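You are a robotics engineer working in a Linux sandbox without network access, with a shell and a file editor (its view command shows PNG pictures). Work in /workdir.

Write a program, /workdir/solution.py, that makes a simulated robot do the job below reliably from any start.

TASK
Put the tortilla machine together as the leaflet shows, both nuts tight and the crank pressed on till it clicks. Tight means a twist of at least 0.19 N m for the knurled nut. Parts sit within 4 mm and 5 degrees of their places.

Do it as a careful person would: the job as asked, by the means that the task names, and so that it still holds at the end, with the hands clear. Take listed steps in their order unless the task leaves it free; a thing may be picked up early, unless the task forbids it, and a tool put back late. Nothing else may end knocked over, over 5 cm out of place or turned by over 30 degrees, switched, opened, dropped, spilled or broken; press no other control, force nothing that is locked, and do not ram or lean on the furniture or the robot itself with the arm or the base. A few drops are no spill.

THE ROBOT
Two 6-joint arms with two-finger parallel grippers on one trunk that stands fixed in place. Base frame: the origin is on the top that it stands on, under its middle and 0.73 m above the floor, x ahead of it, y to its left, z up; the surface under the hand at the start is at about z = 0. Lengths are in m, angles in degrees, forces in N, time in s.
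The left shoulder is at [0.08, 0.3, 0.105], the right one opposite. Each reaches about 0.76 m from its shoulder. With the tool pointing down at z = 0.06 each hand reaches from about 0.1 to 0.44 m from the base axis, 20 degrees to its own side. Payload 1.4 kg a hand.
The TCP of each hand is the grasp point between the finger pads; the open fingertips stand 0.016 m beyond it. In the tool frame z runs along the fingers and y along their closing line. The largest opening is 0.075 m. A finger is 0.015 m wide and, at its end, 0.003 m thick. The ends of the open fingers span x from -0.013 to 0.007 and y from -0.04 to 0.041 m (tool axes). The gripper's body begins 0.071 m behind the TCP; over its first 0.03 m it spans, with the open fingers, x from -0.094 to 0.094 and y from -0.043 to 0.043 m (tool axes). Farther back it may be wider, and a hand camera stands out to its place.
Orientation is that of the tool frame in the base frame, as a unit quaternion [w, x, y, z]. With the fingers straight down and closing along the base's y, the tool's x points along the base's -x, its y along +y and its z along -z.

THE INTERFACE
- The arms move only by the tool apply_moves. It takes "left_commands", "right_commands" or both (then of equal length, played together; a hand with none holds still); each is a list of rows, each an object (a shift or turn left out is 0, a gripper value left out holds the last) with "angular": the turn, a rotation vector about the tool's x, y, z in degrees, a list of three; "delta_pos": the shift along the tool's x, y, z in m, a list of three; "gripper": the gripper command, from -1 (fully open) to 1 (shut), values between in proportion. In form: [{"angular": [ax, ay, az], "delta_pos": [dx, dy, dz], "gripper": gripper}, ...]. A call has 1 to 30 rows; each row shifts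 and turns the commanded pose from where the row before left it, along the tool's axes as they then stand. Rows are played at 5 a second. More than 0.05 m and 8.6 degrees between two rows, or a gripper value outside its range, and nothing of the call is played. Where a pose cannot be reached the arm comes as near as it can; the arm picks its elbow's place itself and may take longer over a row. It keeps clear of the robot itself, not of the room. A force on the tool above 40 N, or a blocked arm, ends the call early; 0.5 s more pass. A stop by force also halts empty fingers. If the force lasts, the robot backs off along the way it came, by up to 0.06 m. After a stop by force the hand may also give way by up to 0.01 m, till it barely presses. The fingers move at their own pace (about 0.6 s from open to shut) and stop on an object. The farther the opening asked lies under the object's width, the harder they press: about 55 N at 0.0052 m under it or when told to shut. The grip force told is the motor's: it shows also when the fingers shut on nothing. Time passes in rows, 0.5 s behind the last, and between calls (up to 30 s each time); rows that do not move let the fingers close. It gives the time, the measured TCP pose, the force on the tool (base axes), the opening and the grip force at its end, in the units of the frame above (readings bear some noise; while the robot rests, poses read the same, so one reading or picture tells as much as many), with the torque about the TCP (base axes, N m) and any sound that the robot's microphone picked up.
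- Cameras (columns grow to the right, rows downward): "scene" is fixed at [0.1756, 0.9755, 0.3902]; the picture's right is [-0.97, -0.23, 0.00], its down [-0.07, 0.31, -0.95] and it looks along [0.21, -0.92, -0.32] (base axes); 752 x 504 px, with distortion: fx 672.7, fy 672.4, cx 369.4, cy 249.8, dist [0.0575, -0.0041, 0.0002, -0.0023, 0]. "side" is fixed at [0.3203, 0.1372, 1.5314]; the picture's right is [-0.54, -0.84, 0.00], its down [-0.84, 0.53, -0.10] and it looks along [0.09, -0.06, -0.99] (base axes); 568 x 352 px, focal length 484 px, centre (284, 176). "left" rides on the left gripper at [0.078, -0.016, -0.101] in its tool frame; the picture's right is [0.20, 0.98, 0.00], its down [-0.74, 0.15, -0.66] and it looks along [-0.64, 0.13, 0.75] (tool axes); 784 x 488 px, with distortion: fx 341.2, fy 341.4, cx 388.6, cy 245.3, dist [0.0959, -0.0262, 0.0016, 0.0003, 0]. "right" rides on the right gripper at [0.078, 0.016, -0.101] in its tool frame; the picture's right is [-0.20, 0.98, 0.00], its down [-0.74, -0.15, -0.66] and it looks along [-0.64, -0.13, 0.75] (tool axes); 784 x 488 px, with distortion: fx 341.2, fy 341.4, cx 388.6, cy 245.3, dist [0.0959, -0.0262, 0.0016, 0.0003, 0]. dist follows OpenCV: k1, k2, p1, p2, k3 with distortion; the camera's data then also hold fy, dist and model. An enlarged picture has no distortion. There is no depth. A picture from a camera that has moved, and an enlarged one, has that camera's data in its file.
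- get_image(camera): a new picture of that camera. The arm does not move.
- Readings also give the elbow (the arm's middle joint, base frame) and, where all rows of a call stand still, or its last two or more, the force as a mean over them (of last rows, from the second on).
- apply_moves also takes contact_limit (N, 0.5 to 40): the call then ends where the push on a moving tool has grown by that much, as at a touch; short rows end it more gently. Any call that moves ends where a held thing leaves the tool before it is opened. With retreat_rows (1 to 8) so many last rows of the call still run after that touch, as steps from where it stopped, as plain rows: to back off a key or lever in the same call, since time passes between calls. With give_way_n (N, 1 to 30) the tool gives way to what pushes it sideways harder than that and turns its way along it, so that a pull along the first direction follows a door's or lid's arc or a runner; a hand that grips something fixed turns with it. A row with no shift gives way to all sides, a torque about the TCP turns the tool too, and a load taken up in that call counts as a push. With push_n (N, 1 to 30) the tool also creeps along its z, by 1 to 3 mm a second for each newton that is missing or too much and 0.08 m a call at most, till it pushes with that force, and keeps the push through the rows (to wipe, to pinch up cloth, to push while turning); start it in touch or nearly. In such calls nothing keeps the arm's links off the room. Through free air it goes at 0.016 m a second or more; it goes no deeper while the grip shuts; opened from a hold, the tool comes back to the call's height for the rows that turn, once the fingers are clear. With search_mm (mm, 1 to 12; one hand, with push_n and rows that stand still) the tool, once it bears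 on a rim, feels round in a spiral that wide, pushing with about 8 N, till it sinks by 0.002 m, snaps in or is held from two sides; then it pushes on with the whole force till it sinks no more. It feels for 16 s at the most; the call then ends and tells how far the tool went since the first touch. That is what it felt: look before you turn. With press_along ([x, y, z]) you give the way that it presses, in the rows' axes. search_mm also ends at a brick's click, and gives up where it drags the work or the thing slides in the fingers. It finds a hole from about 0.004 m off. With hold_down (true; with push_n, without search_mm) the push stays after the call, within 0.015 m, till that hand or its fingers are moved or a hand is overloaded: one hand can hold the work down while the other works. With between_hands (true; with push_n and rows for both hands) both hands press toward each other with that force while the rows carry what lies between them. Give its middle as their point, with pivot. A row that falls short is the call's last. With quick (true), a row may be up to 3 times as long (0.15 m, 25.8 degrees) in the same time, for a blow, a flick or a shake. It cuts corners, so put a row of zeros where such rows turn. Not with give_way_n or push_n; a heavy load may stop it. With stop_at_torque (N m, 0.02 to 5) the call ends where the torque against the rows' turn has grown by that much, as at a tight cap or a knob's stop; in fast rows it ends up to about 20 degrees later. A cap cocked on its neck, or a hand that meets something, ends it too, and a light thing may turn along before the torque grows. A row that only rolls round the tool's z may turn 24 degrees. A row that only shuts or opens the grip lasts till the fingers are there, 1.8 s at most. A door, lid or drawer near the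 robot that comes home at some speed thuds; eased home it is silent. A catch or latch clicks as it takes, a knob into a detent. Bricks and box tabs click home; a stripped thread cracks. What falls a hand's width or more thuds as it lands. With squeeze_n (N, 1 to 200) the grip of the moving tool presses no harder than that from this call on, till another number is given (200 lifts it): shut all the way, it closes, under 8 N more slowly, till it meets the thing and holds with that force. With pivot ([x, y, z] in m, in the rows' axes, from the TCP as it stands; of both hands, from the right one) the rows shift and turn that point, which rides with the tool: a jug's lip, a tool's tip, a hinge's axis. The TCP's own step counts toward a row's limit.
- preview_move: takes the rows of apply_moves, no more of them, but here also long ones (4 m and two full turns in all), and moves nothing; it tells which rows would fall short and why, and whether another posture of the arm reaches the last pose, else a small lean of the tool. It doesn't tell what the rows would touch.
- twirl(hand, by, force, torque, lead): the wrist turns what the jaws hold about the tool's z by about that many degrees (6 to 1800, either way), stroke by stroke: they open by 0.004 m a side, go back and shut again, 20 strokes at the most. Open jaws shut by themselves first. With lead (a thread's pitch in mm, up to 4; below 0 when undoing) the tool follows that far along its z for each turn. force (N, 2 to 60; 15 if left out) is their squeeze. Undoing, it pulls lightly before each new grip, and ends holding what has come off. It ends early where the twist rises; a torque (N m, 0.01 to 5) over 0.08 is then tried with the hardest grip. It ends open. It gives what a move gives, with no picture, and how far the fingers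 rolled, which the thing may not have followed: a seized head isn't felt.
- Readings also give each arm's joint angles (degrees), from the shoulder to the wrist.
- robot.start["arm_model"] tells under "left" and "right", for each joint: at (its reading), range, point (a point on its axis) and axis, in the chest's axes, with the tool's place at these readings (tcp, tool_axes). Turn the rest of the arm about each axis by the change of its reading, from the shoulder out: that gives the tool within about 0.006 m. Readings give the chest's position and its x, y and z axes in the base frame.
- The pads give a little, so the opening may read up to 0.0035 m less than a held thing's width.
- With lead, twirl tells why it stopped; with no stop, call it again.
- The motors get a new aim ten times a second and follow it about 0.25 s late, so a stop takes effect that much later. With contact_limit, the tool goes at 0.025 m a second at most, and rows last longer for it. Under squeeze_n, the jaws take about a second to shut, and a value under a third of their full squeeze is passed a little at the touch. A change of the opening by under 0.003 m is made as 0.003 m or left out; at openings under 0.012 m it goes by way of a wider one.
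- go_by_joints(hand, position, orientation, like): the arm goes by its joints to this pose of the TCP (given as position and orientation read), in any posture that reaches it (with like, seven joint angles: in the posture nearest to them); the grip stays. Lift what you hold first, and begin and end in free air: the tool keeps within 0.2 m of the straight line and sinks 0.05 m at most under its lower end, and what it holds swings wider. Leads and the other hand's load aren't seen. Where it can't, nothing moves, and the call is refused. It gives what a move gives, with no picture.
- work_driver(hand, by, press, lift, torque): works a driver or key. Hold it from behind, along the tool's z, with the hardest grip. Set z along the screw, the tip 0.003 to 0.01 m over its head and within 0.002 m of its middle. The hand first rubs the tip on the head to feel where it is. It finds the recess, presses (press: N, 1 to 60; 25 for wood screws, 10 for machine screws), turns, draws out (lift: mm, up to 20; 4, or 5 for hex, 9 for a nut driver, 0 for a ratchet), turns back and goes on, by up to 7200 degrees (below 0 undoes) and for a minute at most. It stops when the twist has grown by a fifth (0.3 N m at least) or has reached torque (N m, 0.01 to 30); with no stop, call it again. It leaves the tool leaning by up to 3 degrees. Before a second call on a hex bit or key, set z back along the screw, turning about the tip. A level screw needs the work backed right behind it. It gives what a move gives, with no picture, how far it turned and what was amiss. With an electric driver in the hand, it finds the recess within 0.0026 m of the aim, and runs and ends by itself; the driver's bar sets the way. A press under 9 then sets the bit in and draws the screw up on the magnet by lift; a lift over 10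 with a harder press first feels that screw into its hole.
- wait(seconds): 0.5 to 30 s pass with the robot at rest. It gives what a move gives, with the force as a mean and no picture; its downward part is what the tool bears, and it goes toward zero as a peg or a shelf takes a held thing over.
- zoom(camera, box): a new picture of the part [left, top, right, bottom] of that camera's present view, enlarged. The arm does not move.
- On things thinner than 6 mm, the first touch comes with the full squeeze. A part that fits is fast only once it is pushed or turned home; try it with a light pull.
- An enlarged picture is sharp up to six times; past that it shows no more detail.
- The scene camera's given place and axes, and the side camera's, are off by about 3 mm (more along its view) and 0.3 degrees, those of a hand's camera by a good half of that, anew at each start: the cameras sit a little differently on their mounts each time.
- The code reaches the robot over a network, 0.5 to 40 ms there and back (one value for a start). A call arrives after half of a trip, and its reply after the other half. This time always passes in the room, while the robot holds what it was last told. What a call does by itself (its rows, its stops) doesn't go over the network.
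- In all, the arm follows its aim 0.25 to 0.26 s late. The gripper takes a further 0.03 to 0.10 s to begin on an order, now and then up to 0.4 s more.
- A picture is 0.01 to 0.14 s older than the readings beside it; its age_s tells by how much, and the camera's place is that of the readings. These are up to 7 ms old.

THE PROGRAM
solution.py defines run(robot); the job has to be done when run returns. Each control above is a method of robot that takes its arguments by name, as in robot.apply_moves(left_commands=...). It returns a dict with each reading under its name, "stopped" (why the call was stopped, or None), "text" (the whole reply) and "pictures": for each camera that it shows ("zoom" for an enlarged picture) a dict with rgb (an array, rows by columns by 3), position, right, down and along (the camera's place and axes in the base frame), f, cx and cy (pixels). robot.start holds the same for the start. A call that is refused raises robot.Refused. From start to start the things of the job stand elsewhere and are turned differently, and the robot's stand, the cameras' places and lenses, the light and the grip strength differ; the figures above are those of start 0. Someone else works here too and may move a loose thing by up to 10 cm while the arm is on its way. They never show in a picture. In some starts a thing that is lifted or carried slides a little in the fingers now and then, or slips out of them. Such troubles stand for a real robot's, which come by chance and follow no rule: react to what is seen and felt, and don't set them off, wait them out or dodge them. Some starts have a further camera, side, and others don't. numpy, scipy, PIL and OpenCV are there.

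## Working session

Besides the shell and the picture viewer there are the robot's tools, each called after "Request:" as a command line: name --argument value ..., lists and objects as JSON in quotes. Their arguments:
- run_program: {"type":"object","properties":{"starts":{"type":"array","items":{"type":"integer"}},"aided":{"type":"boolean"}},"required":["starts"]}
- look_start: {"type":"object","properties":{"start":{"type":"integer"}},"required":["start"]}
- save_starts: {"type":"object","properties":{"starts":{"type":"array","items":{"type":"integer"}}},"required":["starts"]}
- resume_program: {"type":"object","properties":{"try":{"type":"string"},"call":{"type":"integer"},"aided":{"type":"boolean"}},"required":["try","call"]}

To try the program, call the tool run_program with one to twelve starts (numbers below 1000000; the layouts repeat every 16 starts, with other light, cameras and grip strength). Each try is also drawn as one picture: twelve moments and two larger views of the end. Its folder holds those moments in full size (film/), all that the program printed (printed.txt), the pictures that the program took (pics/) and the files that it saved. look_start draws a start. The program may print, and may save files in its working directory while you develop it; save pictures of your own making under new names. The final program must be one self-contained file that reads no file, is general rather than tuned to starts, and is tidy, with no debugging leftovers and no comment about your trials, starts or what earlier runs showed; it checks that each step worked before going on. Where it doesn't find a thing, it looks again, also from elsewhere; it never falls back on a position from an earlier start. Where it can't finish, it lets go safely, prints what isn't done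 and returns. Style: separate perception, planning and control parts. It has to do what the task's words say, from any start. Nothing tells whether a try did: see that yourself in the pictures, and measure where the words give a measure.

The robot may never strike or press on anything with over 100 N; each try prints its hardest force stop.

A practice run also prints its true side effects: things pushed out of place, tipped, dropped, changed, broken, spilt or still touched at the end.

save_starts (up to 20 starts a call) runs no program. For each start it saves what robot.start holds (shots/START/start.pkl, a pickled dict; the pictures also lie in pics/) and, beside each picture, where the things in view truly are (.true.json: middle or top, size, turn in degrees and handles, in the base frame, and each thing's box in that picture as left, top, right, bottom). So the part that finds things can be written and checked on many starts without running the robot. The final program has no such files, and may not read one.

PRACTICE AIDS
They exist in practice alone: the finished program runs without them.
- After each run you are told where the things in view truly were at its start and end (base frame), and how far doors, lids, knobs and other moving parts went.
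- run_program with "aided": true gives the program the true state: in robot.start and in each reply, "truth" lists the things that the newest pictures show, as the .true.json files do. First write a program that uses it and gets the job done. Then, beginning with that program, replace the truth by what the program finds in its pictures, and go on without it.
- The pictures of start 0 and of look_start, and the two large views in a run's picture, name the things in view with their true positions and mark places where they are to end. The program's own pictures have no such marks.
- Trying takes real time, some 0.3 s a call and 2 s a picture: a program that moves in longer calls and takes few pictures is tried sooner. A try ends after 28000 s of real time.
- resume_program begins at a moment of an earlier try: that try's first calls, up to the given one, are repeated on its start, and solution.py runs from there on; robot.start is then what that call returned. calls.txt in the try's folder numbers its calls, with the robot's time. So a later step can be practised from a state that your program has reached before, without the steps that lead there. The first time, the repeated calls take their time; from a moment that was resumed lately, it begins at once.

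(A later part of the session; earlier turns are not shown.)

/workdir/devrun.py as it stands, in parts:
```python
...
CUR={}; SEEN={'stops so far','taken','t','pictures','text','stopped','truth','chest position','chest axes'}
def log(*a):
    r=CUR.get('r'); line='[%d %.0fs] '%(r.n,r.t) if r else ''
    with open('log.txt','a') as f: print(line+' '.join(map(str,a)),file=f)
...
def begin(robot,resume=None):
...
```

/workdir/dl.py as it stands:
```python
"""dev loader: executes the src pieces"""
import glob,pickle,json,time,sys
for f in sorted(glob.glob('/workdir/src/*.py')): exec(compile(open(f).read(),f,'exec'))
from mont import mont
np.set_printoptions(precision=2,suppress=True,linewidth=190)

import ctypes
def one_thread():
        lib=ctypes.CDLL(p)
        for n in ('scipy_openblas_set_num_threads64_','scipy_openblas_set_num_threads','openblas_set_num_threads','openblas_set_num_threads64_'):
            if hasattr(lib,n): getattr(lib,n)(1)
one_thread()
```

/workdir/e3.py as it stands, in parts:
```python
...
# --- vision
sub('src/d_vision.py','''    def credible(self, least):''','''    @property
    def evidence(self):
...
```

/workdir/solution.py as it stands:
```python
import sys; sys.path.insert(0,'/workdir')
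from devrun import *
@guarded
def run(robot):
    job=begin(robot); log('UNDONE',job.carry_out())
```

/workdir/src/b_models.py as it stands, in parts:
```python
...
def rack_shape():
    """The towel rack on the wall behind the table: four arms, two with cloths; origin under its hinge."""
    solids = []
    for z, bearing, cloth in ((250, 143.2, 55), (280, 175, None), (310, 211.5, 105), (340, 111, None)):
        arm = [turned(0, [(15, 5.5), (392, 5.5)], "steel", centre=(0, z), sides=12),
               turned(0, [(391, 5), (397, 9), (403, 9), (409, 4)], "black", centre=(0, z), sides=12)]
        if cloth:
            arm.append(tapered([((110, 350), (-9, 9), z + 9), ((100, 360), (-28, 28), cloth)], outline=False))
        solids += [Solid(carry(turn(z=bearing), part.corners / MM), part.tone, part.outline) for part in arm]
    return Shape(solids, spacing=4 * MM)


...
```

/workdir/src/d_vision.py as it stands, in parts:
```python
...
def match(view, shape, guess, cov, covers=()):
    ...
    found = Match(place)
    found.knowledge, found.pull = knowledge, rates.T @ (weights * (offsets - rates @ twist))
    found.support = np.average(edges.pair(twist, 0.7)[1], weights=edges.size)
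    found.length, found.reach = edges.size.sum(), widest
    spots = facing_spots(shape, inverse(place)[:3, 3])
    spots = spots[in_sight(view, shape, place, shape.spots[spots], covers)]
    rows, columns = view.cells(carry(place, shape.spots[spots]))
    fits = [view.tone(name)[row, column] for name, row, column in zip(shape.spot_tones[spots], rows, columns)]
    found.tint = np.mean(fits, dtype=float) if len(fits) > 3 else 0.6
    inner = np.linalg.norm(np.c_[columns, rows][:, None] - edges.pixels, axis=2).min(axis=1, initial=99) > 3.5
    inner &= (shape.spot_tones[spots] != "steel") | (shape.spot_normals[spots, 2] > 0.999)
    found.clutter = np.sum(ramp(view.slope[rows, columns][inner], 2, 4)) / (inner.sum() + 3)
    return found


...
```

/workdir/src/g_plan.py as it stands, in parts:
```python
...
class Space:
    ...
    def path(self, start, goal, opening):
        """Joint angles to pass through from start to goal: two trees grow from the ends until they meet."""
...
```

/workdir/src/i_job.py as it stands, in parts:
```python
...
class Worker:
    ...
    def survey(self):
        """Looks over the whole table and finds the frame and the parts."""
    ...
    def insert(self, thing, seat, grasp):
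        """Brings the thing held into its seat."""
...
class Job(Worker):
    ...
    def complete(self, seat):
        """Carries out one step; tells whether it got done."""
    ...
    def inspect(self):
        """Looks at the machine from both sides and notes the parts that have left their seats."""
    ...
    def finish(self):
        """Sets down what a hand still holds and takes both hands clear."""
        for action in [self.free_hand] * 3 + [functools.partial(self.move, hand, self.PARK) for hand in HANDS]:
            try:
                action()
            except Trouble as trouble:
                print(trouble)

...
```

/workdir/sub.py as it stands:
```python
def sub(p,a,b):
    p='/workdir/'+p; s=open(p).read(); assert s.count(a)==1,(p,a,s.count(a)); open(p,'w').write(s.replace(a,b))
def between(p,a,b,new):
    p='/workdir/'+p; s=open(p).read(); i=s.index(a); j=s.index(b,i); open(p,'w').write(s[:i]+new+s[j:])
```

```bash
cd /workdir && cat > e4.py <<'EOF'
from sub import *
sub('src/d_vision.py','''    found.tint = np.mean(fits, dtype=float) if len(fits) > 3 else 0.6
''','''    telling = np.where(shape.spot_tones[spots] == "black", 20.0, 1.0)
    found.tint = np.average(fits, weights=telling) if len(fits) > 3 else 0.6
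''')
sub('src/b_models.py','''(409, 4)], "black", centre''','''(409, 4)], centre''')
EOF
python e4.py && sed -n 95,221p src/a_geom.py
```

```text
class Solid:
    """A convex solid, given by its corners in millimetres."""

    def __init__(self, corners, tone=None, outline=True):
        self.corners = np.asarray(corners, float) * MM
        self.tone = tone
        self.outline = outline
        hull = ConvexHull(self.corners)
        _, first, face = np.unique(np.round(hull.equations * [1, 1, 1, 10], 4) + 0.0, axis=0,
                                   return_index=True, return_inverse=True)
        self.planes = hull.equations[first]
        self.triangles, self.normals = self.corners[hull.simplices], hull.equations[:, :3]
        self.volume = hull.volume
        self.edges = [(*np.delete(hull.simplices[i], k), face[i], face[j])
                      for i, near in enumerate(hull.neighbors) for k, j in enumerate(near)
                      if i < j and hull.equations[i, :3] @ hull.equations[j, :3] < 0.9999]


def box(xs, ys, zs, *tone, **options):
    return Solid(list(itertools.product(xs, ys, zs)), *tone, **options)


def tapered(layers, *tone, **options):
    """The hull of level rectangles, each given as (xs, ys, z)."""
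    return Solid([(x, y, z) for xs, ys, z in layers for x in xs for y in ys], *tone, **options)


def circle(axis, centre, radius, level, sides):
    angles = np.arange(sides) * 2 * np.pi / sides
    flat = np.c_[np.cos(angles), np.sin(angles)] * radius + centre
    return np.insert(flat, axis, level, axis=1)


def turned(axis, profile, *tone, centre=(0, 0), sides=24, **options):
    """A solid of revolution; its profile lists (level along the axis, radius)."""
    return Solid(np.vstack([circle(axis, centre, r, level, sides) for level, r in profile]), *tone, **options)


class Shape:
    """Solids and the rims of their holes, with points sampled on edges and faces."""

    CREASE = np.cos(np.radians(28))

    def __init__(self, solids, holes=(), spacing=2.5 * MM):
        self.solids = solids
        self.planes = np.vstack([s.planes for s in solids])
        self.starts = np.cumsum([0] + [len(s.planes) for s in solids[:-1]])
        self.corners = np.vstack([s.corners for s in solids])
        self.centre = (self.corners.min(0) + self.corners.max(0)) / 2
        self.half_size = np.ptp(self.corners, axis=0) / 2
        self.radius = np.linalg.norm(self.corners - self.centre, axis=1).max()
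        ends, normals, owner, nodes = [], [], [], []
        for k, solid in enumerate(solids):
            base = sum(map(len, nodes))
            nodes.append(solid.corners)
            for i, j, f, g in solid.edges if solid.outline else ():
                ends.append((base + i, base + j))
                normals.append(solid.planes[[f, g], :3])
                owner.append(k)
        for axis, centre, radius, level, facing in holes:
            base = sum(map(len, nodes))
            nodes.append(circle(axis, centre, radius, level, 24) * MM)
            for i in range(24):
                ends.append((base + i, base + (i + 1) % 24))
                normals.append(np.eye(3)[[axis, axis]] * facing)
                owner.append(-1)
        self.nodes = np.vstack(nodes)
        self._sample(np.array(ends, int).reshape(-1, 2), np.array(normals).reshape(-1, 2, 3),
                     np.array(owner, int), spacing)
        self._sprinkle()

    def _sprinkle(self, count=500):
        triangles = np.vstack([s.triangles for s in self.solids])
        normals = np.vstack([s.normals for s in self.solids])
        tones = np.concatenate([[s.tone or ""] * len(s.triangles) for s in self.solids])
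        areas = np.linalg.norm(np.cross(*(triangles[:, 1:] - triangles[:, :1]).swapaxes(0, 1)), axis=1)
        chance = np.random.default_rng(0)
        picks = chance.choice(len(areas), count, p=areas / areas.sum())
        spots = np.einsum("ij,ijk->ik", chance.dirichlet((1, 1, 1), count), triangles[picks])
        keep = self.depth(spots + 0.3 * MM * normals[picks]) < 0
        self.spots, self.spot_normals, self.spot_tones = spots[keep], normals[picks][keep], tones[picks][keep]

    def _sample(self, ends, normals, owner, spacing):
        length = np.linalg.norm(self.nodes[ends[:, 1]] - self.nodes[ends[:, 0]], axis=1)
        count = np.maximum(np.round(length / spacing), 1).astype(int)
        edge = np.repeat(np.arange(len(ends)), count)
        share = (np.arange(len(edge)) - np.repeat(np.cumsum(count) - count, count) + 0.5) / count[edge]
        a, b = self.nodes[ends[edge, 0]], self.nodes[ends[edge, 1]]
        points = a + share[:, None] * (b - a)
        n1, n2 = normals[edge, 0], normals[edge, 1]
        cosine = np.sum(n1 * n2, axis=1, keepdims=True)
        past1, past2 = unit(n2 - cosine * n1), unit(n1 - cosine * n2)
        probe = 0.15 * MM
        beside1 = self.depth(points + probe * (past1 - 0.3 * n1)) > 0
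        beside2 = self.depth(points + probe * (past2 - 0.3 * n2)) > 0
        outside = self.depth(points + probe * unit(n1 + n2)) > 0
        hole = owner[edge] < 0
        crease = cosine[:, 0] < self.CREASE
        free = ~outside & ~(crease & (beside1 | beside2))
        nook = crease & outside & (beside1 ^ beside2)
        keep = hole | free | nook
        self.points, self.along = points[keep], unit(b - a)[keep]
        self.normal1, self.normal2 = n1[keep], n2[keep]
        self.sharp, self.nook = (crease | hole)[keep], (nook & ~hole)[keep]
        self.owner, self.edge = owner[edge][keep], edge[keep]
        self.ends, self.share = ends[edge][keep], share[keep]
        self.length = (length / count)[edge][keep]

    def depth(self, points):
        """How deep points lie inside the shape; outside, about minus their distance."""
        heights = points @ self.planes[:, :3].T + self.planes[:, 3]
        return -np.maximum.reduceat(heights, self.starts, axis=1).min(axis=1)

    def hides(self, eye, points, grow=-0.12 * MM):
        """Which points the shape hides from the eye, all in its own axes."""
        rays = points - eye
        reach = np.clip(rays @ (self.centre - eye) / np.sum(rays * rays, axis=1), 0, 1)
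        near = np.linalg.norm(eye + reach[:, None] * rays - self.centre, axis=1) < self.radius + abs(grow)
        hidden = np.zeros(len(points), bool)
        if near.any():
            rate = rays[near] @ self.planes[:, :3].T
            rate[np.abs(rate) < 1e-12] = 1e-12
            meet = (grow - self.planes[:, 3] - self.planes[:, :3] @ eye) / rate
            enter = np.maximum.reduceat(np.where(rate < 0, meet, 0.0), self.starts, axis=1)
            leave = np.minimum.reduceat(np.where(rate > 0, meet, 1.0), self.starts, axis=1)
            hidden[near] = (np.maximum(enter, 0.0) < np.minimum(leave, 1.0)).any(axis=1)
        return hidden
```

```bash
cd /workdir && for s in 5 7 10; do echo start $s; grep -E "checkpoint" runs/024_start$s/log.txt; done; cat sol_023.py | head -30; head -3 runs/024_start5/calls.txt; sed -n 60,64p runs/024_start5/calls.txt
```

```text
start 5
[38 50s] == checkpoint survey cpu 58 mem 588
[63 112s] == checkpoint white roller cpu 62 mem 588
[88 151s] == checkpoint blue roller cpu 67 mem 588
[116 191s] == checkpoint bearing bar cpu 71 mem 588
[144 230s] == checkpoint bearing bar cpu 75 mem 588
[261 488s] == checkpoint nut cpu 90 mem 588
[360 694s] == checkpoint nut cpu 103 mem 588
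[471 867s] == checkpoint gear guard cpu 121 mem 588
start 7
[38 50s] == checkpoint survey cpu 59 mem 599
[65 118s] == checkpoint white roller cpu 63 mem 599
[95 163s] == checkpoint blue roller cpu 68 mem 599
[123 203s] == checkpoint bearing bar cpu 72 mem 599
[147 233s] == checkpoint bearing bar cpu 75 mem 599
[309 525s] == checkpoint nut cpu 95 mem 599
[418 754s] == checkpoint nut cpu 108 mem 599
[639 1112s] == checkpoint gear guard cpu 142 mem 599
start 10
[38 50s] == checkpoint survey cpu 58 mem 584
[65 117s] == checkpoint white roller cpu 61 mem 584
[97 164s] == checkpoint blue roller cpu 67 mem 584
[129 211s] == checkpoint bearing bar cpu 71 mem 584
[155 245s] == checkpoint bearing bar cpu 75 mem 584
[228 414s] == checkpoint nut cpu 84 mem 584
[309 597s] == checkpoint nut cpu 92 mem 584
[777 1303s] == checkpoint gear guard cpu 156 mem 584
import sys; sys.path.insert(0,'/workdir')
from devrun import *
@guarded
def run(robot):
    job=begin(robot); survey(job); CUR['limit']=330
    w,hands=job.world,job.hands
    job.complete(job.seats[0]); save(job,'white')
    seat=job.seats[-1]; thing=w.all(CRANK)[0]
    grasp=job.approach(thing,seat); job.grasp=grasp; job.take(thing,grasp); job.insert(thing,seat,grasp); save(job,'inserted')
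    hand=grasp.hand; tool=w.tools[hand]; true('crank','white','frame')
    goal=job.goal(thing,seat,grasp,-2*MM); q=tool.joints_at(goal); way=job.frame.pose[:3,1]; forces=[]
    for force in range(2,33,2):
        hands.bear(hand,thing.place[:3,3],-force*way-thing.kind.weight*EZ); hands.play(hand,[q]*2,pressing=True,lead=False); forces.append(force)
        d=pose(goal[:3,3])
        log(' press',force,mm(pose((tool.pose-goal)[:3,3],tool.pose[:3,:3]@goal[:3,:3].T)),hands.reply[hand+'_contact_force'],hands.reply[hand+'_wrist_torque'],'%.1f'%(tool.opening*1e3))
        heard='click' in hands.reply['text'].lower(); far=(tool.pose-goal)[:3,3]@way>12*MM
        if force%6==0 or heard or far: job.check_hold(thing,grasp); true('crank','white','frame')
        if heard or far: log(hands.reply['text']); break
    for force in forces[::-3][1:]+[0]:
        hands.bear(hand,thing.place[:3,3],-force*way-thing.kind.weight*EZ); hands.play(hand,[tool.q if far else q],pressing=True,lead=False)
    hands.relax(hand); job.check_hold(thing,grasp); true('crank','white','frame'); save(job,'pressed')
    w.attach(thing,job.frame); job.let_go(hand,thing,grasp.grip); job.look(hand,thing,spread(2,3,2,3,25,3)); true('crank','white')
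    robot.wait(seconds=3); job.look(hand); true('crank','white')
1 3.8 s apply_moves
2 7.8 s apply_moves
3 11.6 s apply_moves
60 109.2 s get_image
61 110.8 s apply_moves
62 112.3 s apply_moves
63 112.4 s get_image
64 120.7 s apply_moves
```

```bash
cd /workdir && grep -h "STOP" runs/*/log.txt | cut -d']' -f2 | sort | uniq -c | sort -rn | head; grep -rhi "stopped" runs/*/printed.txt 2>/dev/null | cut -c1-200 | sort | uniq -c | sort -rn | head
```

```text
      3  STOP apply_moves stopped in row 2 (right hand): the arm was blocked; the commanded pose is now the measured one
      1  STOP apply_moves stopped in row 6 (right hand): the force on the tool passed its limit at 104 N (the readings are from after the stop); the commanded pose is now the measured one
      1  STOP apply_moves stopped in row 6 (left hand): the held thing left the tool; the commanded pose is now the measured one
      1  STOP apply_moves stopped in row 5 (right hand): the held thing left the tool; the commanded pose is now the measured one
      1  STOP apply_moves stopped in row 4 (left hand): the held thing left the tool; the commanded pose is now the measured one
      1  STOP apply_moves stopped in row 3 (left hand): the torque grew by the amount asked; the commanded pose is now the measured one
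      1 right goto [ 0.47   -0.3328  0.1049] err [ 0.0112 -1.0162 25.2158] [-1.4  -7.28  6.72] F [0.4, 0.6, 2.0] stopped in row 7 (right hand): the arm was blocked; the commanded pose is now the measured one 
      1 right goto [ 0.4419 -0.2379  0.1256] err [-23.1015  19.1988  88.4379] [ 3.7  -5.11 -6.15] F [-5.6, 1.0, -1.8] stopped in row 8 (right hand): the force on the tool passed its limit at 50 N (the reading
      1 nut: the right hand was stopped (stopped in row 5 (right hand): the held thing left the tool; the commanded pose is now the measured one)
      1 nut: the left hand was stopped (stopped in row 6 (left hand): the held thing left the tool; the commanded pose is now the measured one)
      1 gear guard: the left hand was stopped (stopped in row 4 (left hand): the held thing left the tool; the commanded pose is now the measured one)
      1 dict_keys(['stopped', 'text', 't', 'left_position', 'left_orientation', 'left_contact_force', 'left_wrist_torque', 'left_opening', 'left_gripper_force', 'left_joint angles', 'left_elbow', 'left hand o
      1 crank: the right hand was stopped (stopped in row 6 (right hand): the force on the tool passed its limit at 104 N (the readings are from after the stop); the commanded pose is now the measured one)
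```

```bash
cd /workdir && cat > sol_full.py <<'EOF'
import sys; sys.path.insert(0,'/workdir')
from devrun import *
@guarded
def run(robot):
    job=begin(robot); CUR['limit']=1700
    job.survey()
    if all([job.complete(seat) for seat in job.seats]): job.inspect()
    job.finish(); log('UNDONE',[seat.name for seat in job.seats if not seat.done])
EOF
cp sol_full.py solution.py; python -c "import devrun; print('ok')"
```

```text
ok
```

Request:
run_program --starts '[16,18,22,25,29]'

```text
start 16: the program ran to its end; ended at 1701 s after 964 calls; force stops 0; side effects: none; picture: runs/025_start16/film.png
truly, at the start (base frame, m): tortilla machine frame middle [0.325, 0.045, 0.062], turned -90.0 degrees; white roller middle [0.375, 0.353, 0.035], turned -180.0 degrees; blue roller middle [0.295, 0.364, 0.035], turned -180.0 degrees; bearing bar middle [0.446, 0.171, 0.018], turned 153.0 degrees; bearing bar middle [0.432, 0.434, 0.022], turned -174.0 degrees; gear guard middle [0.469, 0.385, 0.058], turned 0.0 degrees; dough hopper middle [0.494, -0.234, 0.032], turned -93.0 degrees; hopper lid middle [0.462, -0.392, 0.025], turned -128.0 degrees; tortilla slide middle [0.323, -0.198, 0.023], turned -94.0 degrees; knurled nut middle [0.436, 0.292, 0.016], turned 30.0 degrees; knurled nut middle [0.289, 0.2, 0.016], turned -90.0 degrees; machine crank middle [0.315, -0.356, 0.018], turned -4.0 degrees; parts board middle [0.38, 0.315, 0.02], turned -90.0 degrees; parts board middle [0.375, -0.277, 0.004], turned -94.0 degrees; tortilla machine leaflet middle [0.625, 0.3, 0.133], turned -90.0 degrees; glass cloth middle [0.665, -0.192, 0.151], its own corners [[0.763, -0.255, 0.049], [0.587, -0.117, 0.047], [0.576, -0.129, 0.05], [0.745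, -0.27, 0.05]], 13% lying open
truly, at the end (base frame, m): tortilla machine frame middle [0.325, 0.045, 0.062], turned -90.0 degrees; white roller middle [0.349, 0.024, 0.08], turned -180.0 degrees; blue roller middle [0.302, 0.036, 0.08], turned -180.0 degrees; bearing bar middle [0.325, -0.036, 0.1], turned -89.0 degrees; bearing bar middle [0.325, 0.102, 0.099], turned 90.0 degrees; gear guard middle [0.324, 0.122, 0.061], turned -90.0 degrees; dough hopper middle [0.184, -0.155, 0.026], turned -89.0 degrees; hopper lid middle [0.324, 0.032, 0.12], turned -90.0 degrees; tortilla slide middle [0.323, -0.198, 0.023], turned -94.0 degrees; knurled nut middle [0.325, 0.101, 0.12], turned -155.0 degrees; knurled nut middle [0.325, -0.035, 0.12], turned -2.0 degrees; machine crank middle [0.315, -0.356, 0.018], turned -4.0 degrees; parts board middle [0.38, 0.315, 0.02], turned -90.0 degrees; parts board middle [0.375, -0.277, 0.004], turned -94.0 degrees; tortilla machine leaflet middle [0.625, 0.3, 0.133], turned -90.0 degrees; pot cloth middle [0.656, -0.434, 0.222], its own corners [[0.739, -0.352, 0.134], [0.563, -0.482, 0.12], [0.57, -0.512, 0.143], [0.751, -0.377, 0.127]], 14% lying open
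truly, parts that move: second towel arm turns from 0 (shut) to 122 (open) degrees: 77 at the start, 58.8 to 77 on the way, 58.8 at the end; third towel arm turns from 0 (shut) to 122 (open) degrees: 117 at the start, 117 to 117 on the way, 117 at the end; lowest towel arm turns from 0 (shut) to 122 (open) degrees: 42 at the start, 42 to 42 on the way, 42 at the end
gear guard: the gear guard does not sit right
gear guard: the gear guard cannot be gripped where it lies
gear guard: the gear guard cannot be gripped where it lies
gear guard: the gear guard cannot be gripped where it lies
gear guard: the gear guard cannot be gripped where it lies
gear guard: the gear guard cannot be gripped where it lies
hopper: the hopper does not go in
hopper: the hopper does not go in
hopper: the hopper does not go in
hopper: the hopper does not go in
hopper: the hopper does not go in
hopper: the hopper does not go in
lid: the lid is not where it was
lid: no lid is to be seen
lid: no lid is to be seen

start 18: the program ran to its end; ended at 881 s after 503 calls; force stops 0; side effects: none; picture: runs/025_start18/film.png
truly, at the start (base frame, m): tortilla machine frame middle [0.325, 0.145, 0.062], turned -90.0 degrees; white roller middle [0.375, 0.453, 0.035], turned -180.0 degrees; blue roller middle [0.295, 0.464, 0.035], turned -180.0 degrees; bearing bar middle [0.44, 0.34, 0.022], turned -90.0 degrees; bearing bar middle [0.44, 0.288, 0.022], turned -90.0 degrees; gear guard middle [0.469, 0.485, 0.058], turned 0.0 degrees; dough hopper middle [0.439, -0.089, 0.034], turned -85.0 degrees; hopper lid middle [0.515, -0.275, 0.024], turned -19.0 degrees; tortilla slide middle [0.312, -0.092, 0.023], turned -85.0 degrees; knurled nut middle [0.345, 0.3, 0.016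], turned -90.0 degrees; knurled nut middle [0.227, 0.408, 0.008], turned 83.0 degrees; machine crank middle [0.327, -0.249, 0.018], turned 5.0 degrees; parts board middle [0.374, -0.162, 0.004], turned -85.0 degrees; pot cloth middle [0.656, -0.334, 0.222], its own corners [[0.739, -0.252, 0.134], [0.563, -0.382, 0.12], [0.57, -0.412, 0.143], [0.751, -0.277, 0.127]], 14% lying open; parts board middle [0.38, 0.415, 0.02], turned -90.0 degrees; second towel arm middle [0.657, -0.206, 0.28], turned to 77.0 degrees (shut 0.0, open 122.0)
truly, at the end (base frame, m): tortilla machine frame middle [0.325, 0.145, 0.062], turned -90.0 degrees; white roller middle [0.349, 0.128, 0.08], turned -180.0 degrees; blue roller middle [0.301, 0.137, 0.08], turned -180.0 degrees; bearing bar middle [0.325, 0.201, 0.099], turned -90.0 degrees; bearing bar middle [0.325, 0.065, 0.099], turned -90.0 degrees; gear guard middle [0.325, 0.224, 0.062], turned -90.0 degrees; dough hopper middle [0.325, 0.133, 0.131], turned -90.0 degrees; hopper lid middle [0.325, 0.134, 0.168], turned 90.0 degrees; tortilla slide middle [0.321, 0.134, 0.027], turned -90.0 degrees; knurled nut middle [0.325, 0.201, 0.12], turned -141.0 degrees; knurled nut middle [0.325, 0.065, 0.12], turned -96.0 degrees; machine crank middle [0.347, 0.015, 0.054], turned 180.0 degrees; parts board middle [0.38, 0.415, 0.02], turned -90.0 degrees; parts board middle [0.375, -0.162, 0.004], turned -85.0 degrees; tortilla machine leaflet middle [0.619, 0.422, 0.133], turned -90.0 degrees; pot cloth middle [0.656, -0.334, 0.222], its own corners [[0.739, -0.252, 0.134], [0.563, -0.382, 0.12], [0.57, -0.412, 0.143], [0.751, -0.277, 0.127]], 14% lying open
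truly, parts that move: second towel arm turns from 0 (shut) to 122 (open) degrees: 77 at the start, 77 to 77 on the way, 77 at the end; lowest towel arm turns from 0 (shut) to 122 (open) degrees: 42 at the start, 42 to 42 on the way, 42 at the end
gear guard: the gear guard does not sit right
gear guard: the gear guard cannot be gripped where it lies
gear guard: the gear guard cannot be gripped where it lies
gear guard: the gear guard cannot be gripped where it lies
gear guard: the gear guard cannot be gripped where it lies
gear guard: the gear guard cannot be gripped where it lies
slide: the slide is not where it was

start 22: the program ran to its end; ended at 903 s after 499 calls; force stops 0; side effects: none; picture: runs/025_start22/film.png
truly, at the start (base frame, m): tortilla machine frame middle [0.325, -0.055, 0.062], turned -90.0 degrees; white roller middle [0.375, 0.253, 0.035], turned -180.0 degrees; blue roller middle [0.295, 0.264, 0.035], turned -180.0 degrees; bearing bar middle [0.44, 0.14, 0.022], turned -90.0 degrees; bearing bar middle [0.463, 0.06, 0.018], turned -37.0 degrees; gear guard middle [0.469, 0.285, 0.058], turned 0.0 degrees; dough hopper middle [0.509, -0.26, 0.033], turned 93.0 degrees; hopper lid middle [0.488, -0.516, 0.025], turned 171.0 degrees; tortilla slide middle [0.353, -0.321, 0.023], turned -82.0 degrees; knurled nut middle [0.428, 0.274, 0.016], turned 168.0 degrees; knurled nut middle [0.289, 0.1, 0.016], turned -90.0 degrees; machine crank middle [0.378, -0.478, 0.018], turned 8.0 degrees; parts board middle [0.38, 0.215, 0.02], turned -90.0 degrees; parts board middle [0.42, -0.388, 0.004], turned -82.0 degrees; tortilla machine leaflet middle [0.623, 0.184, 0.133], turned -90.0 degrees; glass cloth middle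 [0.665, -0.292, 0.151], its own corners [[0.763, -0.355, 0.049], [0.587, -0.217, 0.047], [0.576, -0.229, 0.05], [0.745, -0.37, 0.05]], 13% lying open
truly, at the end (base frame, m): tortilla machine frame middle [0.325, -0.055, 0.062], turned -90.0 degrees; white roller middle [0.349, -0.072, 0.08], turned 180.0 degrees; blue roller middle [0.302, -0.065, 0.08], turned 180.0 degrees; bearing bar middle [0.326, -0.135, 0.099], turned -90.0 degrees; bearing bar middle [0.324, 0.002, 0.099], turned 90.0 degrees; gear guard middle [0.324, 0.022, 0.061], turned -90.0 degrees; dough hopper middle [0.325, -0.066, 0.131], turned 90.0 degrees; hopper lid middle [0.326, -0.065, 0.168], turned -90.0 degrees; tortilla slide middle [0.321, -0.068, 0.027], turned -90.0 degrees; knurled nut middle [0.325, 0.001, 0.12], turned 119.0 degrees; knurled nut middle [0.325, -0.135, 0.12], turned -91.0 degrees; machine crank middle [0.348, -0.185, 0.054], turned 179.0 degrees; parts board middle [0.42, -0.388, 0.004], turned -82.0 degrees; parts board middle [0.38, 0.215, 0.02], turned -90.0 degrees; second towel arm middle [0.657, -0.406, 0.28], turned to 77.0 degrees (shut 0.0, open 122.0); pot cloth middle [0.656, -0.534, 0.222], its own corners [[0.739, -0.452, 0.134], [0.563, -0.582, 0.12], [0.57, -0.612, 0.143], [0.751, -0.477, 0.127]], 14% lying open
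truly, parts that move: second towel arm turns from 0 (shut) to 122 (open) degrees: 77 at the start, 77 to 77 on the way, 77 at the end; lowest towel arm turns from 0 (shut) to 122 (open) degrees: 42 at the start, 42 to 42 on the way, 42 at the end; third towel arm turns from 0 (shut) to 122 (open) degrees: 117 at the start, 117 to 117 on the way, 117 at the end
gear guard: the gear guard does not sit right
gear guard: the gear guard cannot be gripped where it lies
gear guard: the gear guard cannot be gripped where it lies
gear guard: the gear guard cannot be gripped where it lies
gear guard: the gear guard cannot be gripped where it lies
gear guard: the gear guard cannot be gripped where it lies

start 25: the program ran to its end; ended at 872 s after 484 calls; force stops 0; side effects: none; picture: runs/025_start25/film.png
truly, at the start (base frame, m): tortilla machine frame middle [0.325, 0.045, 0.062], turned -90.0 degrees; white roller middle [0.375, 0.353, 0.035], turned -180.0 degrees; blue roller middle [0.295, 0.364, 0.035], turned -180.0 degrees; bearing bar middle [0.427, 0.308, 0.022], turned -1.0 degrees; bearing bar middle [0.44, 0.188, 0.022], turned -90.0 degrees; gear guard middle [0.469, 0.385, 0.058], turned 0.0 degrees; dough hopper middle [0.471, -0.13, 0.033], turned 92.0 degrees; hopper lid middle [0.497, -0.362, 0.025], turned 48.0 degrees; tortilla slide middle [0.332, -0.172, 0.023], turned -92.0 degrees; knurled nut middle [0.469, 0.279, 0.016], turned 105.0 degrees; knurled nut middle [0.289, 0.2, 0.016], turned -90.0 degrees; machine crank middle [0.329, -0.33, 0.018], turned -2.0 degrees; parts board middle [0.38, 0.315, 0.02], turned -90.0 degrees; parts board middle [0.386, -0.249, 0.004], turned -92.0 degrees; tortilla machine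 leaflet middle [0.621, 0.279, 0.133], turned -91.0 degrees; glass cloth middle [0.665, -0.192, 0.151], its own corners [[0.763, -0.255, 0.049], [0.587, -0.117, 0.047], [0.576, -0.129, 0.05], [0.745, -0.27, 0.05]], 13% lying open
truly, at the end (base frame, m): tortilla machine frame middle [0.325, 0.045, 0.062], turned -90.0 degrees; white roller middle [0.349, 0.028, 0.08], turned 180.0 degrees; blue roller middle [0.302, 0.037, 0.08], turned 180.0 degrees; bearing bar middle [0.325, 0.101, 0.1], turned 90.0 degrees; bearing bar middle [0.326, -0.036, 0.099], turned -91.0 degrees; gear guard middle [0.324, 0.124, 0.062], turned -90.0 degrees; dough hopper middle [0.326, 0.032, 0.131], turned 90.0 degrees; hopper lid middle [0.327, 0.033, 0.168], turned 90.0 degrees; tortilla slide middle [0.321, 0.032, 0.027], turned -90.0 degrees; knurled nut middle [0.325, 0.101, 0.121], turned 72.0 degrees; machine crank middle [0.349, -0.085, 0.054], turned 179.0 degrees; parts board middle [0.38, 0.315, 0.02], turned -90.0 degrees; parts board middle [0.386, -0.249, 0.004], turned -92.0 degrees; tortilla machine leaflet middle [0.621, 0.279, 0.133], turned -91.0 degrees; pot cloth middle [0.656, -0.434, 0.222], its own corners [[0.739, -0.352, 0.134], [0.563, -0.482, 0.12], [0.57, -0.512, 0.143], [0.751, -0.377, 0.127]], 14% lying open; second towel arm middle [0.657, -0.306, 0.28], turned to 77.0 degrees (shut 0.0, open 122.0)
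truly, parts that move: second towel arm turns from 0 (shut) to 122 (open) degrees: 77 at the start, 77 to 77 on the way, 77 at the end; lowest towel arm turns from 0 (shut) to 122 (open) degrees: 42 at the start, 42 to 42 on the way, 42 at the end
gear guard: the gear guard does not sit right
gear guard: the gear guard cannot be gripped where it lies
gear guard: the gear guard cannot be gripped where it lies
gear guard: the gear guard cannot be gripped where it lies
gear guard: the gear guard cannot be gripped where it lies
gear guard: the gear guard cannot be gripped where it lies
slide: the slide is not yet at its stop

start 29: the program ran to its end; ended at 895 s after 498 calls; force stops 0; side effects: none; picture: runs/025_start29/film.png
truly, at the start (base frame, m): tortilla machine frame middle [0.325, 0.045, 0.062], turned -90.0 degrees; white roller middle [0.375, 0.353, 0.035], turned -180.0 degrees; blue roller middle [0.295, 0.364, 0.035], turned -180.0 degrees; bearing bar middle [0.44, 0.24, 0.022], turned -90.0 degrees; bearing bar middle [0.434, 0.314, 0.022], turned 1.0 degrees; gear guard middle [0.469, 0.385, 0.058], turned 0.0 degrees; dough hopper middle [0.483, -0.208, 0.034], turned -93.0 degrees; hopper lid middle [0.509, -0.354, 0.025], turned -99.0 degrees; tortilla slide middle [0.356, -0.193, 0.023], turned -93.0 degrees; knurled nut middle [0.488, 0.306, 0.016], turned 176.0 degrees; knurled nut middle [0.221, 0.301, 0.008], turned -158.0 degrees; machine crank middle [0.35, -0.351, 0.018], turned -3.0 degrees; parts board middle [0.38, 0.315, 0.02], turned -90.0 degrees; parts board middle [0.409, -0.272, 0.004], turned -93.0 degrees; tortilla machine leaflet middle [0.625, 0.3, 0.133], turned -90.0 degrees; glass cloth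 middle [0.665, -0.192, 0.151], its own corners [[0.763, -0.255, 0.049], [0.587, -0.117, 0.047], [0.576, -0.129, 0.05], [0.745, -0.27, 0.05]], 13% lying open
truly, at the end (base frame, m): tortilla machine frame middle [0.325, 0.045, 0.062], turned -90.0 degrees; white roller middle [0.349, 0.028, 0.08], turned 180.0 degrees; blue roller middle [0.302, 0.036, 0.08], turned -180.0 degrees; bearing bar middle [0.325, -0.035, 0.099], turned -90.0 degrees; bearing bar middle [0.325, 0.101, 0.1], turned -90.0 degrees; gear guard middle [0.325, 0.125, 0.062], turned -90.0 degrees; dough hopper middle [0.325, 0.034, 0.131], turned -90.0 degrees; hopper lid middle [0.325, 0.035, 0.168], turned -90.0 degrees; tortilla slide middle [0.321, 0.032, 0.027], turned -90.0 degrees; knurled nut middle [0.325, 0.101, 0.12], turned 128.0 degrees; knurled nut middle [0.325, -0.035, 0.12], turned 79.0 degrees; machine crank middle [0.348, -0.085, 0.054], turned 179.0 degrees; parts board middle [0.38, 0.315, 0.02], turned -90.0 degrees; parts board middle [0.409, -0.272, 0.004], turned -93.0 degrees; tortilla machine leaflet middle [0.625, 0.3, 0.133], turned -90.0 degrees; pot cloth middle [0.656, -0.434, 0.222], its own corners [[0.739, -0.352, 0.134], [0.563, -0.482, 0.12], [0.57, -0.512, 0.143], [0.751, -0.377, 0.127]], 14% lying open
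truly, parts that move: second towel arm turns from 0 (shut) to 122 (open) degrees: 77 at the start, 77 to 77 on the way, 77 at the end; lowest towel arm turns from 0 (shut) to 122 (open) degrees: 42 at the start, 42 to 42 on the way, 42 at the end
lid: the lid is not where it was
```

```bash
cd /workdir; for s in 16 18 22 25 29; do echo "== $s"; grep -E "survey |DONE|FAILED|STOP|screwed|straighten|slackened|search|KEY|SOUND|final|Trace" runs/025_start$s/log.txt | grep -v checkpoint | cut -c1-170 | head -50; done
```

```text
== 16
[38 49s] survey frame [-1  1  0] 0; whit [-3  2  2] 0; blue [-3  2  2] 0; bar [-1  3  0] 10; bar [-3  3  0] 1; guard [-2  3  0] 1; hopper [ 1 -1 -1] 3; lid [-3  1  0] 3; 
[66 118s] DONE white roller (23.5 -0.4 81.6|0.2 0.6 0.2)
[95 163s] DONE blue roller (-24.0 0.1 81.0|-0.0 0.5 -0.0)
[127 212s] DONE bearing bar (-1.8 -68.3 87.1|-0.3 4.3 -178.8)
[157 256s] DONE bearing bar (-1.5 68.8 88.6|0.2 0.8 -0.3)
[222 423s] STOP apply_moves stopped in row 4 (right hand): the torque grew by the amount asked; the commanded pose is now the measured one
[222 423s] KEY stopped in row 4 (right hand) the torque grew by the amount asked; the commanded pose is now the measured one
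[225 427s] STOP apply_moves stopped in row 3 (right hand): the torque grew by the amount asked; the commanded pose is now the measured one
[225 427s] KEY stopped in row 3 (right hand) the torque grew by the amount asked; the commanded pose is now the measured one
[228 430s] screwed True askew 1.4
[228 430s] DONE nut (-0.5 -67.6 113.8|-0.3 -0.4 74.5)
[293 587s] STOP apply_moves stopped in row 15 (left hand): the torque grew by the amount asked; the commanded pose is now the measured one
[293 587s] KEY stopped in row 15 (left hand) the torque grew by the amount asked; the commanded pose is now the measured one
[296 592s] STOP apply_moves stopped in row 3 (left hand): the torque grew by the amount asked; the commanded pose is now the measured one
[296 592s] KEY stopped in row 3 (left hand) the torque grew by the amount asked; the commanded pose is now the measured one
[299 596s] screwed True askew 1.1
[299 596s] DONE nut (0.1 68.9 112.6|0.2 0.9 -165.5)
[330 634s] FAILED gear guard 
[821 1428s] FAILED hopper 
[880 1521s] search [322.  34. 150.] ['lid']
[916 1584s] searched; missing ['lid']
[916 1584s] search [322.  34. 150.] ['lid']
[954 1664s] searched; missing ['lid']
[954 1664s] search [322.  34. 150.] ['lid']
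[964 1701s] Traceback (most recent call last):
    self.search(self.last_seen)
  File "/workdir/src/i_job.py", line 96, in search
== 18
[38 50s] survey frame [ 0 -5 -1] 0; whit [ 2 -5  1] 0; blue [ 1 -4  1] 0; bar [ 2 -5 -1] 1; bar [ 1 -5  0] 0; guard [ 3 -5 -1] 1; hopper [ 0 -8 -1] 1; lid [  1 -10  -1] 9
[63 112s] DONE white roller (23.4 0.2 80.7|-0.1 0.9 0.2)
[95 164s] DONE blue roller (-24.2 0.2 80.5|0.2 0.3 0.3)
[127 210s] DONE bearing bar (-1.3 -67.8 86.5|1.6 0.4 0.6)
[152 242s] DONE bearing bar (-1.9 68.5 88.6|1.9 1.1 0.4)
[216 401s] STOP apply_moves stopped in row 4 (left hand): the torque grew by the amount asked; the commanded pose is now the measured one
[216 401s] KEY stopped in row 4 (left hand) the torque grew by the amount asked; the commanded pose is now the measured one
[219 406s] STOP apply_moves stopped in row 4 (left hand): the torque grew by the amount asked; the commanded pose is now the measured one
[219 406s] KEY stopped in row 4 (left hand) the torque grew by the amount asked; the commanded pose is now the measured one
[222 409s] screwed True askew 0.2
[222 409s] DONE nut (0.0 -68.3 113.3|0.4 0.2 -164.5)
[285 557s] STOP apply_moves stopped in row 15 (left hand): the torque grew by the amount asked; the commanded pose is now the measured one
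[285 557s] KEY stopped in row 15 (left hand) the torque grew by the amount asked; the commanded pose is now the measured one
[288 563s] STOP apply_moves stopped in row 4 (left hand): the torque grew by the amount asked; the commanded pose is now the measured one
[288 563s] KEY stopped in row 4 (left hand) the torque grew by the amount asked; the commanded pose is now the measured one
[291 566s] screwed True askew 0.5
[291 566s] DONE nut (-0.2 68.4 112.9|0.1 0.4 -45.5)
[320 602s] FAILED gear guard 
[347 641s] DONE hopper (0.2 -1.0 105.5|-0.7 -0.3 179.8)
[383 698s] DONE lid (-0.5 0.7 150.0|-0.3 -0.9 180.0)
[397 724s] search [299. -98.  15.] ['slide']
[404 738s] searched; missing []
[459 816s] DONE slide (-4.7 1.6 14.3|1.1 -0.8 0.7)
[495 866s] SOUND ['heard: snap']
[495 866s] KEY heard snap
[501 873s] DONE crank (24.6 -84.8 78.9|0.2 93.0 0.2)
[503 881s] UNDONE ['gear guard']
== 22
[38 49s] survey frame [0 1 0] 0; whit [-1  2  2] 0; blue [0 3 3] 1; bar [1 1 0] 1; bar [1 0 0] 10; guard [0 2 1] 0; hopper [ 2  0 -2] 2; lid [ 3 -4 -3] 1; slide [-1 -1  0
[69 122s] DONE white roller (23.6 2.1 81.4|0.2 -0.1 -0.1)
[97 166s] DONE blue roller (-23.9 -1.1 80.7|0.0 -0.9 0.1)
[124 204s] DONE bearing bar (0.7 -67.6 86.6|0.1 -0.2 -0.1)
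[149 241s] DONE bearing bar (-2.4 69.6 87.9|1.2 -2.2 180.0)
[206 389s] STOP apply_moves stopped in row 16 (right hand): the torque grew by the amount asked; the commanded pose is now the measured one
[206 389s] KEY stopped in row 16 (right hand) the torque grew by the amount asked; the commanded pose is now the measured one
[209 395s] STOP apply_moves stopped in row 4 (right hand): the torque grew by the amount asked; the commanded pose is now the measured one
[209 395s] KEY stopped in row 4 (right hand) the torque grew by the amount asked; the commanded pose is now the measured one
[212 398s] screwed True askew 0.8
[212 398s] DONE nut (-0.2 -67.8 113.4|0.0 -0.2 14.3)
[276 566s] STOP apply_moves stopped in row 4 (left hand): the torque grew by the amount asked; the commanded pose is now the measured one
[276 566s] KEY stopped in row 4 (left hand) the torque grew by the amount asked; the commanded pose is now the measured one
[279 570s] STOP apply_moves stopped in row 4 (left hand): the torque grew by the amount asked; the commanded pose is now the measured one
[279 570s] KEY stopped in row 4 (left hand) the torque grew by the amount asked; the commanded pose is now the measured one
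[282 573s] screwed True askew 1.1
[282 573s] DONE nut (0.5 68.7 112.9|0.3 0.1 -30.4)
[311 610s] FAILED gear guard 
[338 652s] DONE hopper (0.5 1.1 105.5|0.2 0.3 0.3)
[394 742s] DONE lid (1.1 1.2 150.7|0.7 0.4 179.6)
[455 837s] DONE slide (-3.9 -3.9 13.0|0.3 -0.1 -0.2)
[491 892s] SOUND ['heard: snap']
[491 892s] KEY heard snap
[497 898s] DONE crank (24.2 -84.6 78.9|0.7 90.2 -0.1)
[499 903s] UNDONE ['gear guard']
== 25
[38 49s] survey frame [-2  1 -1] 0; whit [-4  2  2] 1; blue [-4  2  2] 0; bar [-4  3  0] 1; bar [-3  2  0] 2; guard [-3  3  0] 1; hopper [ 0 -1 -3] 2; lid [-1  0 -2] 2; s
[65 115s] DONE white roller (23.4 1.6 81.8|0.4 2.4 0.0)
[97 164s] DONE blue roller (-23.4 1.0 80.7|-0.1 -0.8 -0.0)
[124 202s] DONE bearing bar (0.2 -68.5 87.0|0.4 0.4 0.3)
[150 240s] DONE bearing bar (-0.2 68.6 86.9|-0.6 2.0 -179.7)
[211 398s] STOP apply_moves stopped in row 16 (right hand): the torque grew by the amount asked; the commanded pose is now the measured one
[211 398s] KEY stopped in row 16 (right hand) the torque grew by the amount asked; the commanded pose is now the measured one
[214 404s] STOP apply_moves stopped in row 4 (right hand): the torque grew by the amount asked; the commanded pose is now the measured one
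[214 404s] KEY stopped in row 4 (right hand) the torque grew by the amount asked; the commanded pose is now the measured one
[217 407s] screwed True askew 0.3
[217 407s] DONE nut (-0.3 -67.5 113.6|-0.6 0.4 179.3)
[280 583s] STOP apply_moves stopped in row 15 (left hand): the torque grew by the amount asked; the commanded pose is now the measured one
[280 583s] KEY stopped in row 15 (left hand) the torque grew by the amount asked; the commanded pose is now the measured one
[283 589s] STOP apply_moves stopped in row 4 (left hand): the torque grew by the amount asked; the commanded pose is now the measured one
[283 589s] KEY stopped in row 4 (left hand) the torque grew by the amount asked; the commanded pose is now the measured one
[286 592s] screwed True askew 0.7
[286 592s] DONE nut (-0.1 68.6 112.9|0.3 -0.5 163.9)
[316 629s] FAILED gear guard 
[345 674s] DONE hopper (1.2 0.2 105.2|0.1 -0.1 0.1)
[372 716s] DONE lid (2.7 1.1 149.7|0.7 0.3 -179.6)
[441 809s] DONE slide (-3.0 -3.3 12.1|-0.5 -0.7 -0.8)
[476 860s] SOUND ['heard: snap']
[476 860s] KEY heard snap
[482 865s] DONE crank (23.8 -84.3 79.2|0.3 90.2 -0.3)
[484 872s] UNDONE ['gear guard']
== 29
[38 48s] survey frame [-1  2 -1] 1; whit [-4  3  1] 1; blue [-4  2  2] 1; bar [-3  4  0] 1; bar [-3  4  0] 1; guard [-3  4  0] 1; hopper [ 2  1 -1] 0; lid [-18   9  13] 2
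[69 121s] DONE white roller (23.3 1.5 81.6|0.3 1.2 0.2)
[93 157s] DONE blue roller (-23.6 0.1 80.7|0.0 0.7 0.1)
[121 196s] DONE bearing bar (0.4 -67.8 86.1|-0.5 -0.0 0.0)
[147 234s] DONE bearing bar (-0.8 68.2 87.2|0.9 -0.2 0.3)
[216 405s] STOP apply_moves stopped in row 11 (right hand): the torque grew by the amount asked; the commanded pose is now the measured one
[216 405s] KEY stopped in row 11 (right hand) the torque grew by the amount asked; the commanded pose is now the measured one
[219 410s] STOP apply_moves stopped in row 4 (right hand): the torque grew by the amount asked; the commanded pose is now the measured one
[219 410s] KEY stopped in row 4 (right hand) the torque grew by the amount asked; the commanded pose is now the measured one
[222 414s] screwed True askew 0.1
[222 414s] DONE nut (-0.3 -67.4 112.9|0.8 -0.3 -119.8)
[286 580s] STOP apply_moves stopped in row 4 (left hand): the torque grew by the amount asked; the commanded pose is now the measured one
[286 580s] KEY stopped in row 4 (left hand) the torque grew by the amount asked; the commanded pose is now the measured one
[289 583s] STOP apply_moves stopped in row 3 (left hand): the torque grew by the amount asked; the commanded pose is now the measured one
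[289 583s] KEY stopped in row 3 (left hand) the torque grew by the amount asked; the commanded pose is now the measured one
[292 586s] screwed True askew 0.7
[292 586s] DONE nut (0.0 68.5 112.8|0.4 0.3 -29.1)
[323 623s] DONE gear guard (-2.3 94.6 13.6|-1.9 0.5 0.4)
[357 675s] DONE hopper (-0.3 2.0 103.5|0.1 -1.0 179.9)
[359 683s] search [ 489. -348.   21.] ['lid']
[365 692s] searched; missing []
[391 734s] DONE lid (0.6 1.4 149.7|-1.2 -0.8 180.0)
[449 815s] DONE slide (-2.2 -2.3 13.8|0.3 -1.6 0.2)
[484 867s] SOUND ['heard: snap']
[484 867s] KEY heard snap
[490 873s] DONE crank (23.6 -84.7 79.1|0.4 89.7 0.0)
[496 889s]  final white roller True (-0.6 0.1 0.5|0.3 0.0 0.1)
[496 889s]  final blue roller True (0.3 -0.6 0.3|-0.3 0.0 0.1)
[496 889s]  final bearing bar True (0.2 -0.3 0.3|-0.5 0.1 -0.4)
[496 889s]  final bearing bar True (0.5 -0.1 0.9|0.5 0.1 0.4)
[496 889s]  final nut True (0.7 0.3 0.3|-0.1 -0.2 0.0)
[496 889s]  final nut True (0.4 -0.2 0.5|0.5 0.2 0.0)
[496 889s]  final gear guard True (-1.1 -0.3 1.4|-2.0 -0.4 0.1)
[496 889s]  final hopper True (-0.5 0.7 1.1|-0.1 -0.3 0.0)
[496 889s]  final lid True (0.4 2.0 0.6|-0.9 -1.0 0.3)
[496 889s]  final slide True (-2.1 -1.2 0.8|1.1 -0.0 0.2)
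[496 889s]  final crank True (0.4 0.8 -0.2|0.3 90.2 -0.2)
[498 895s] UNDONE []
```

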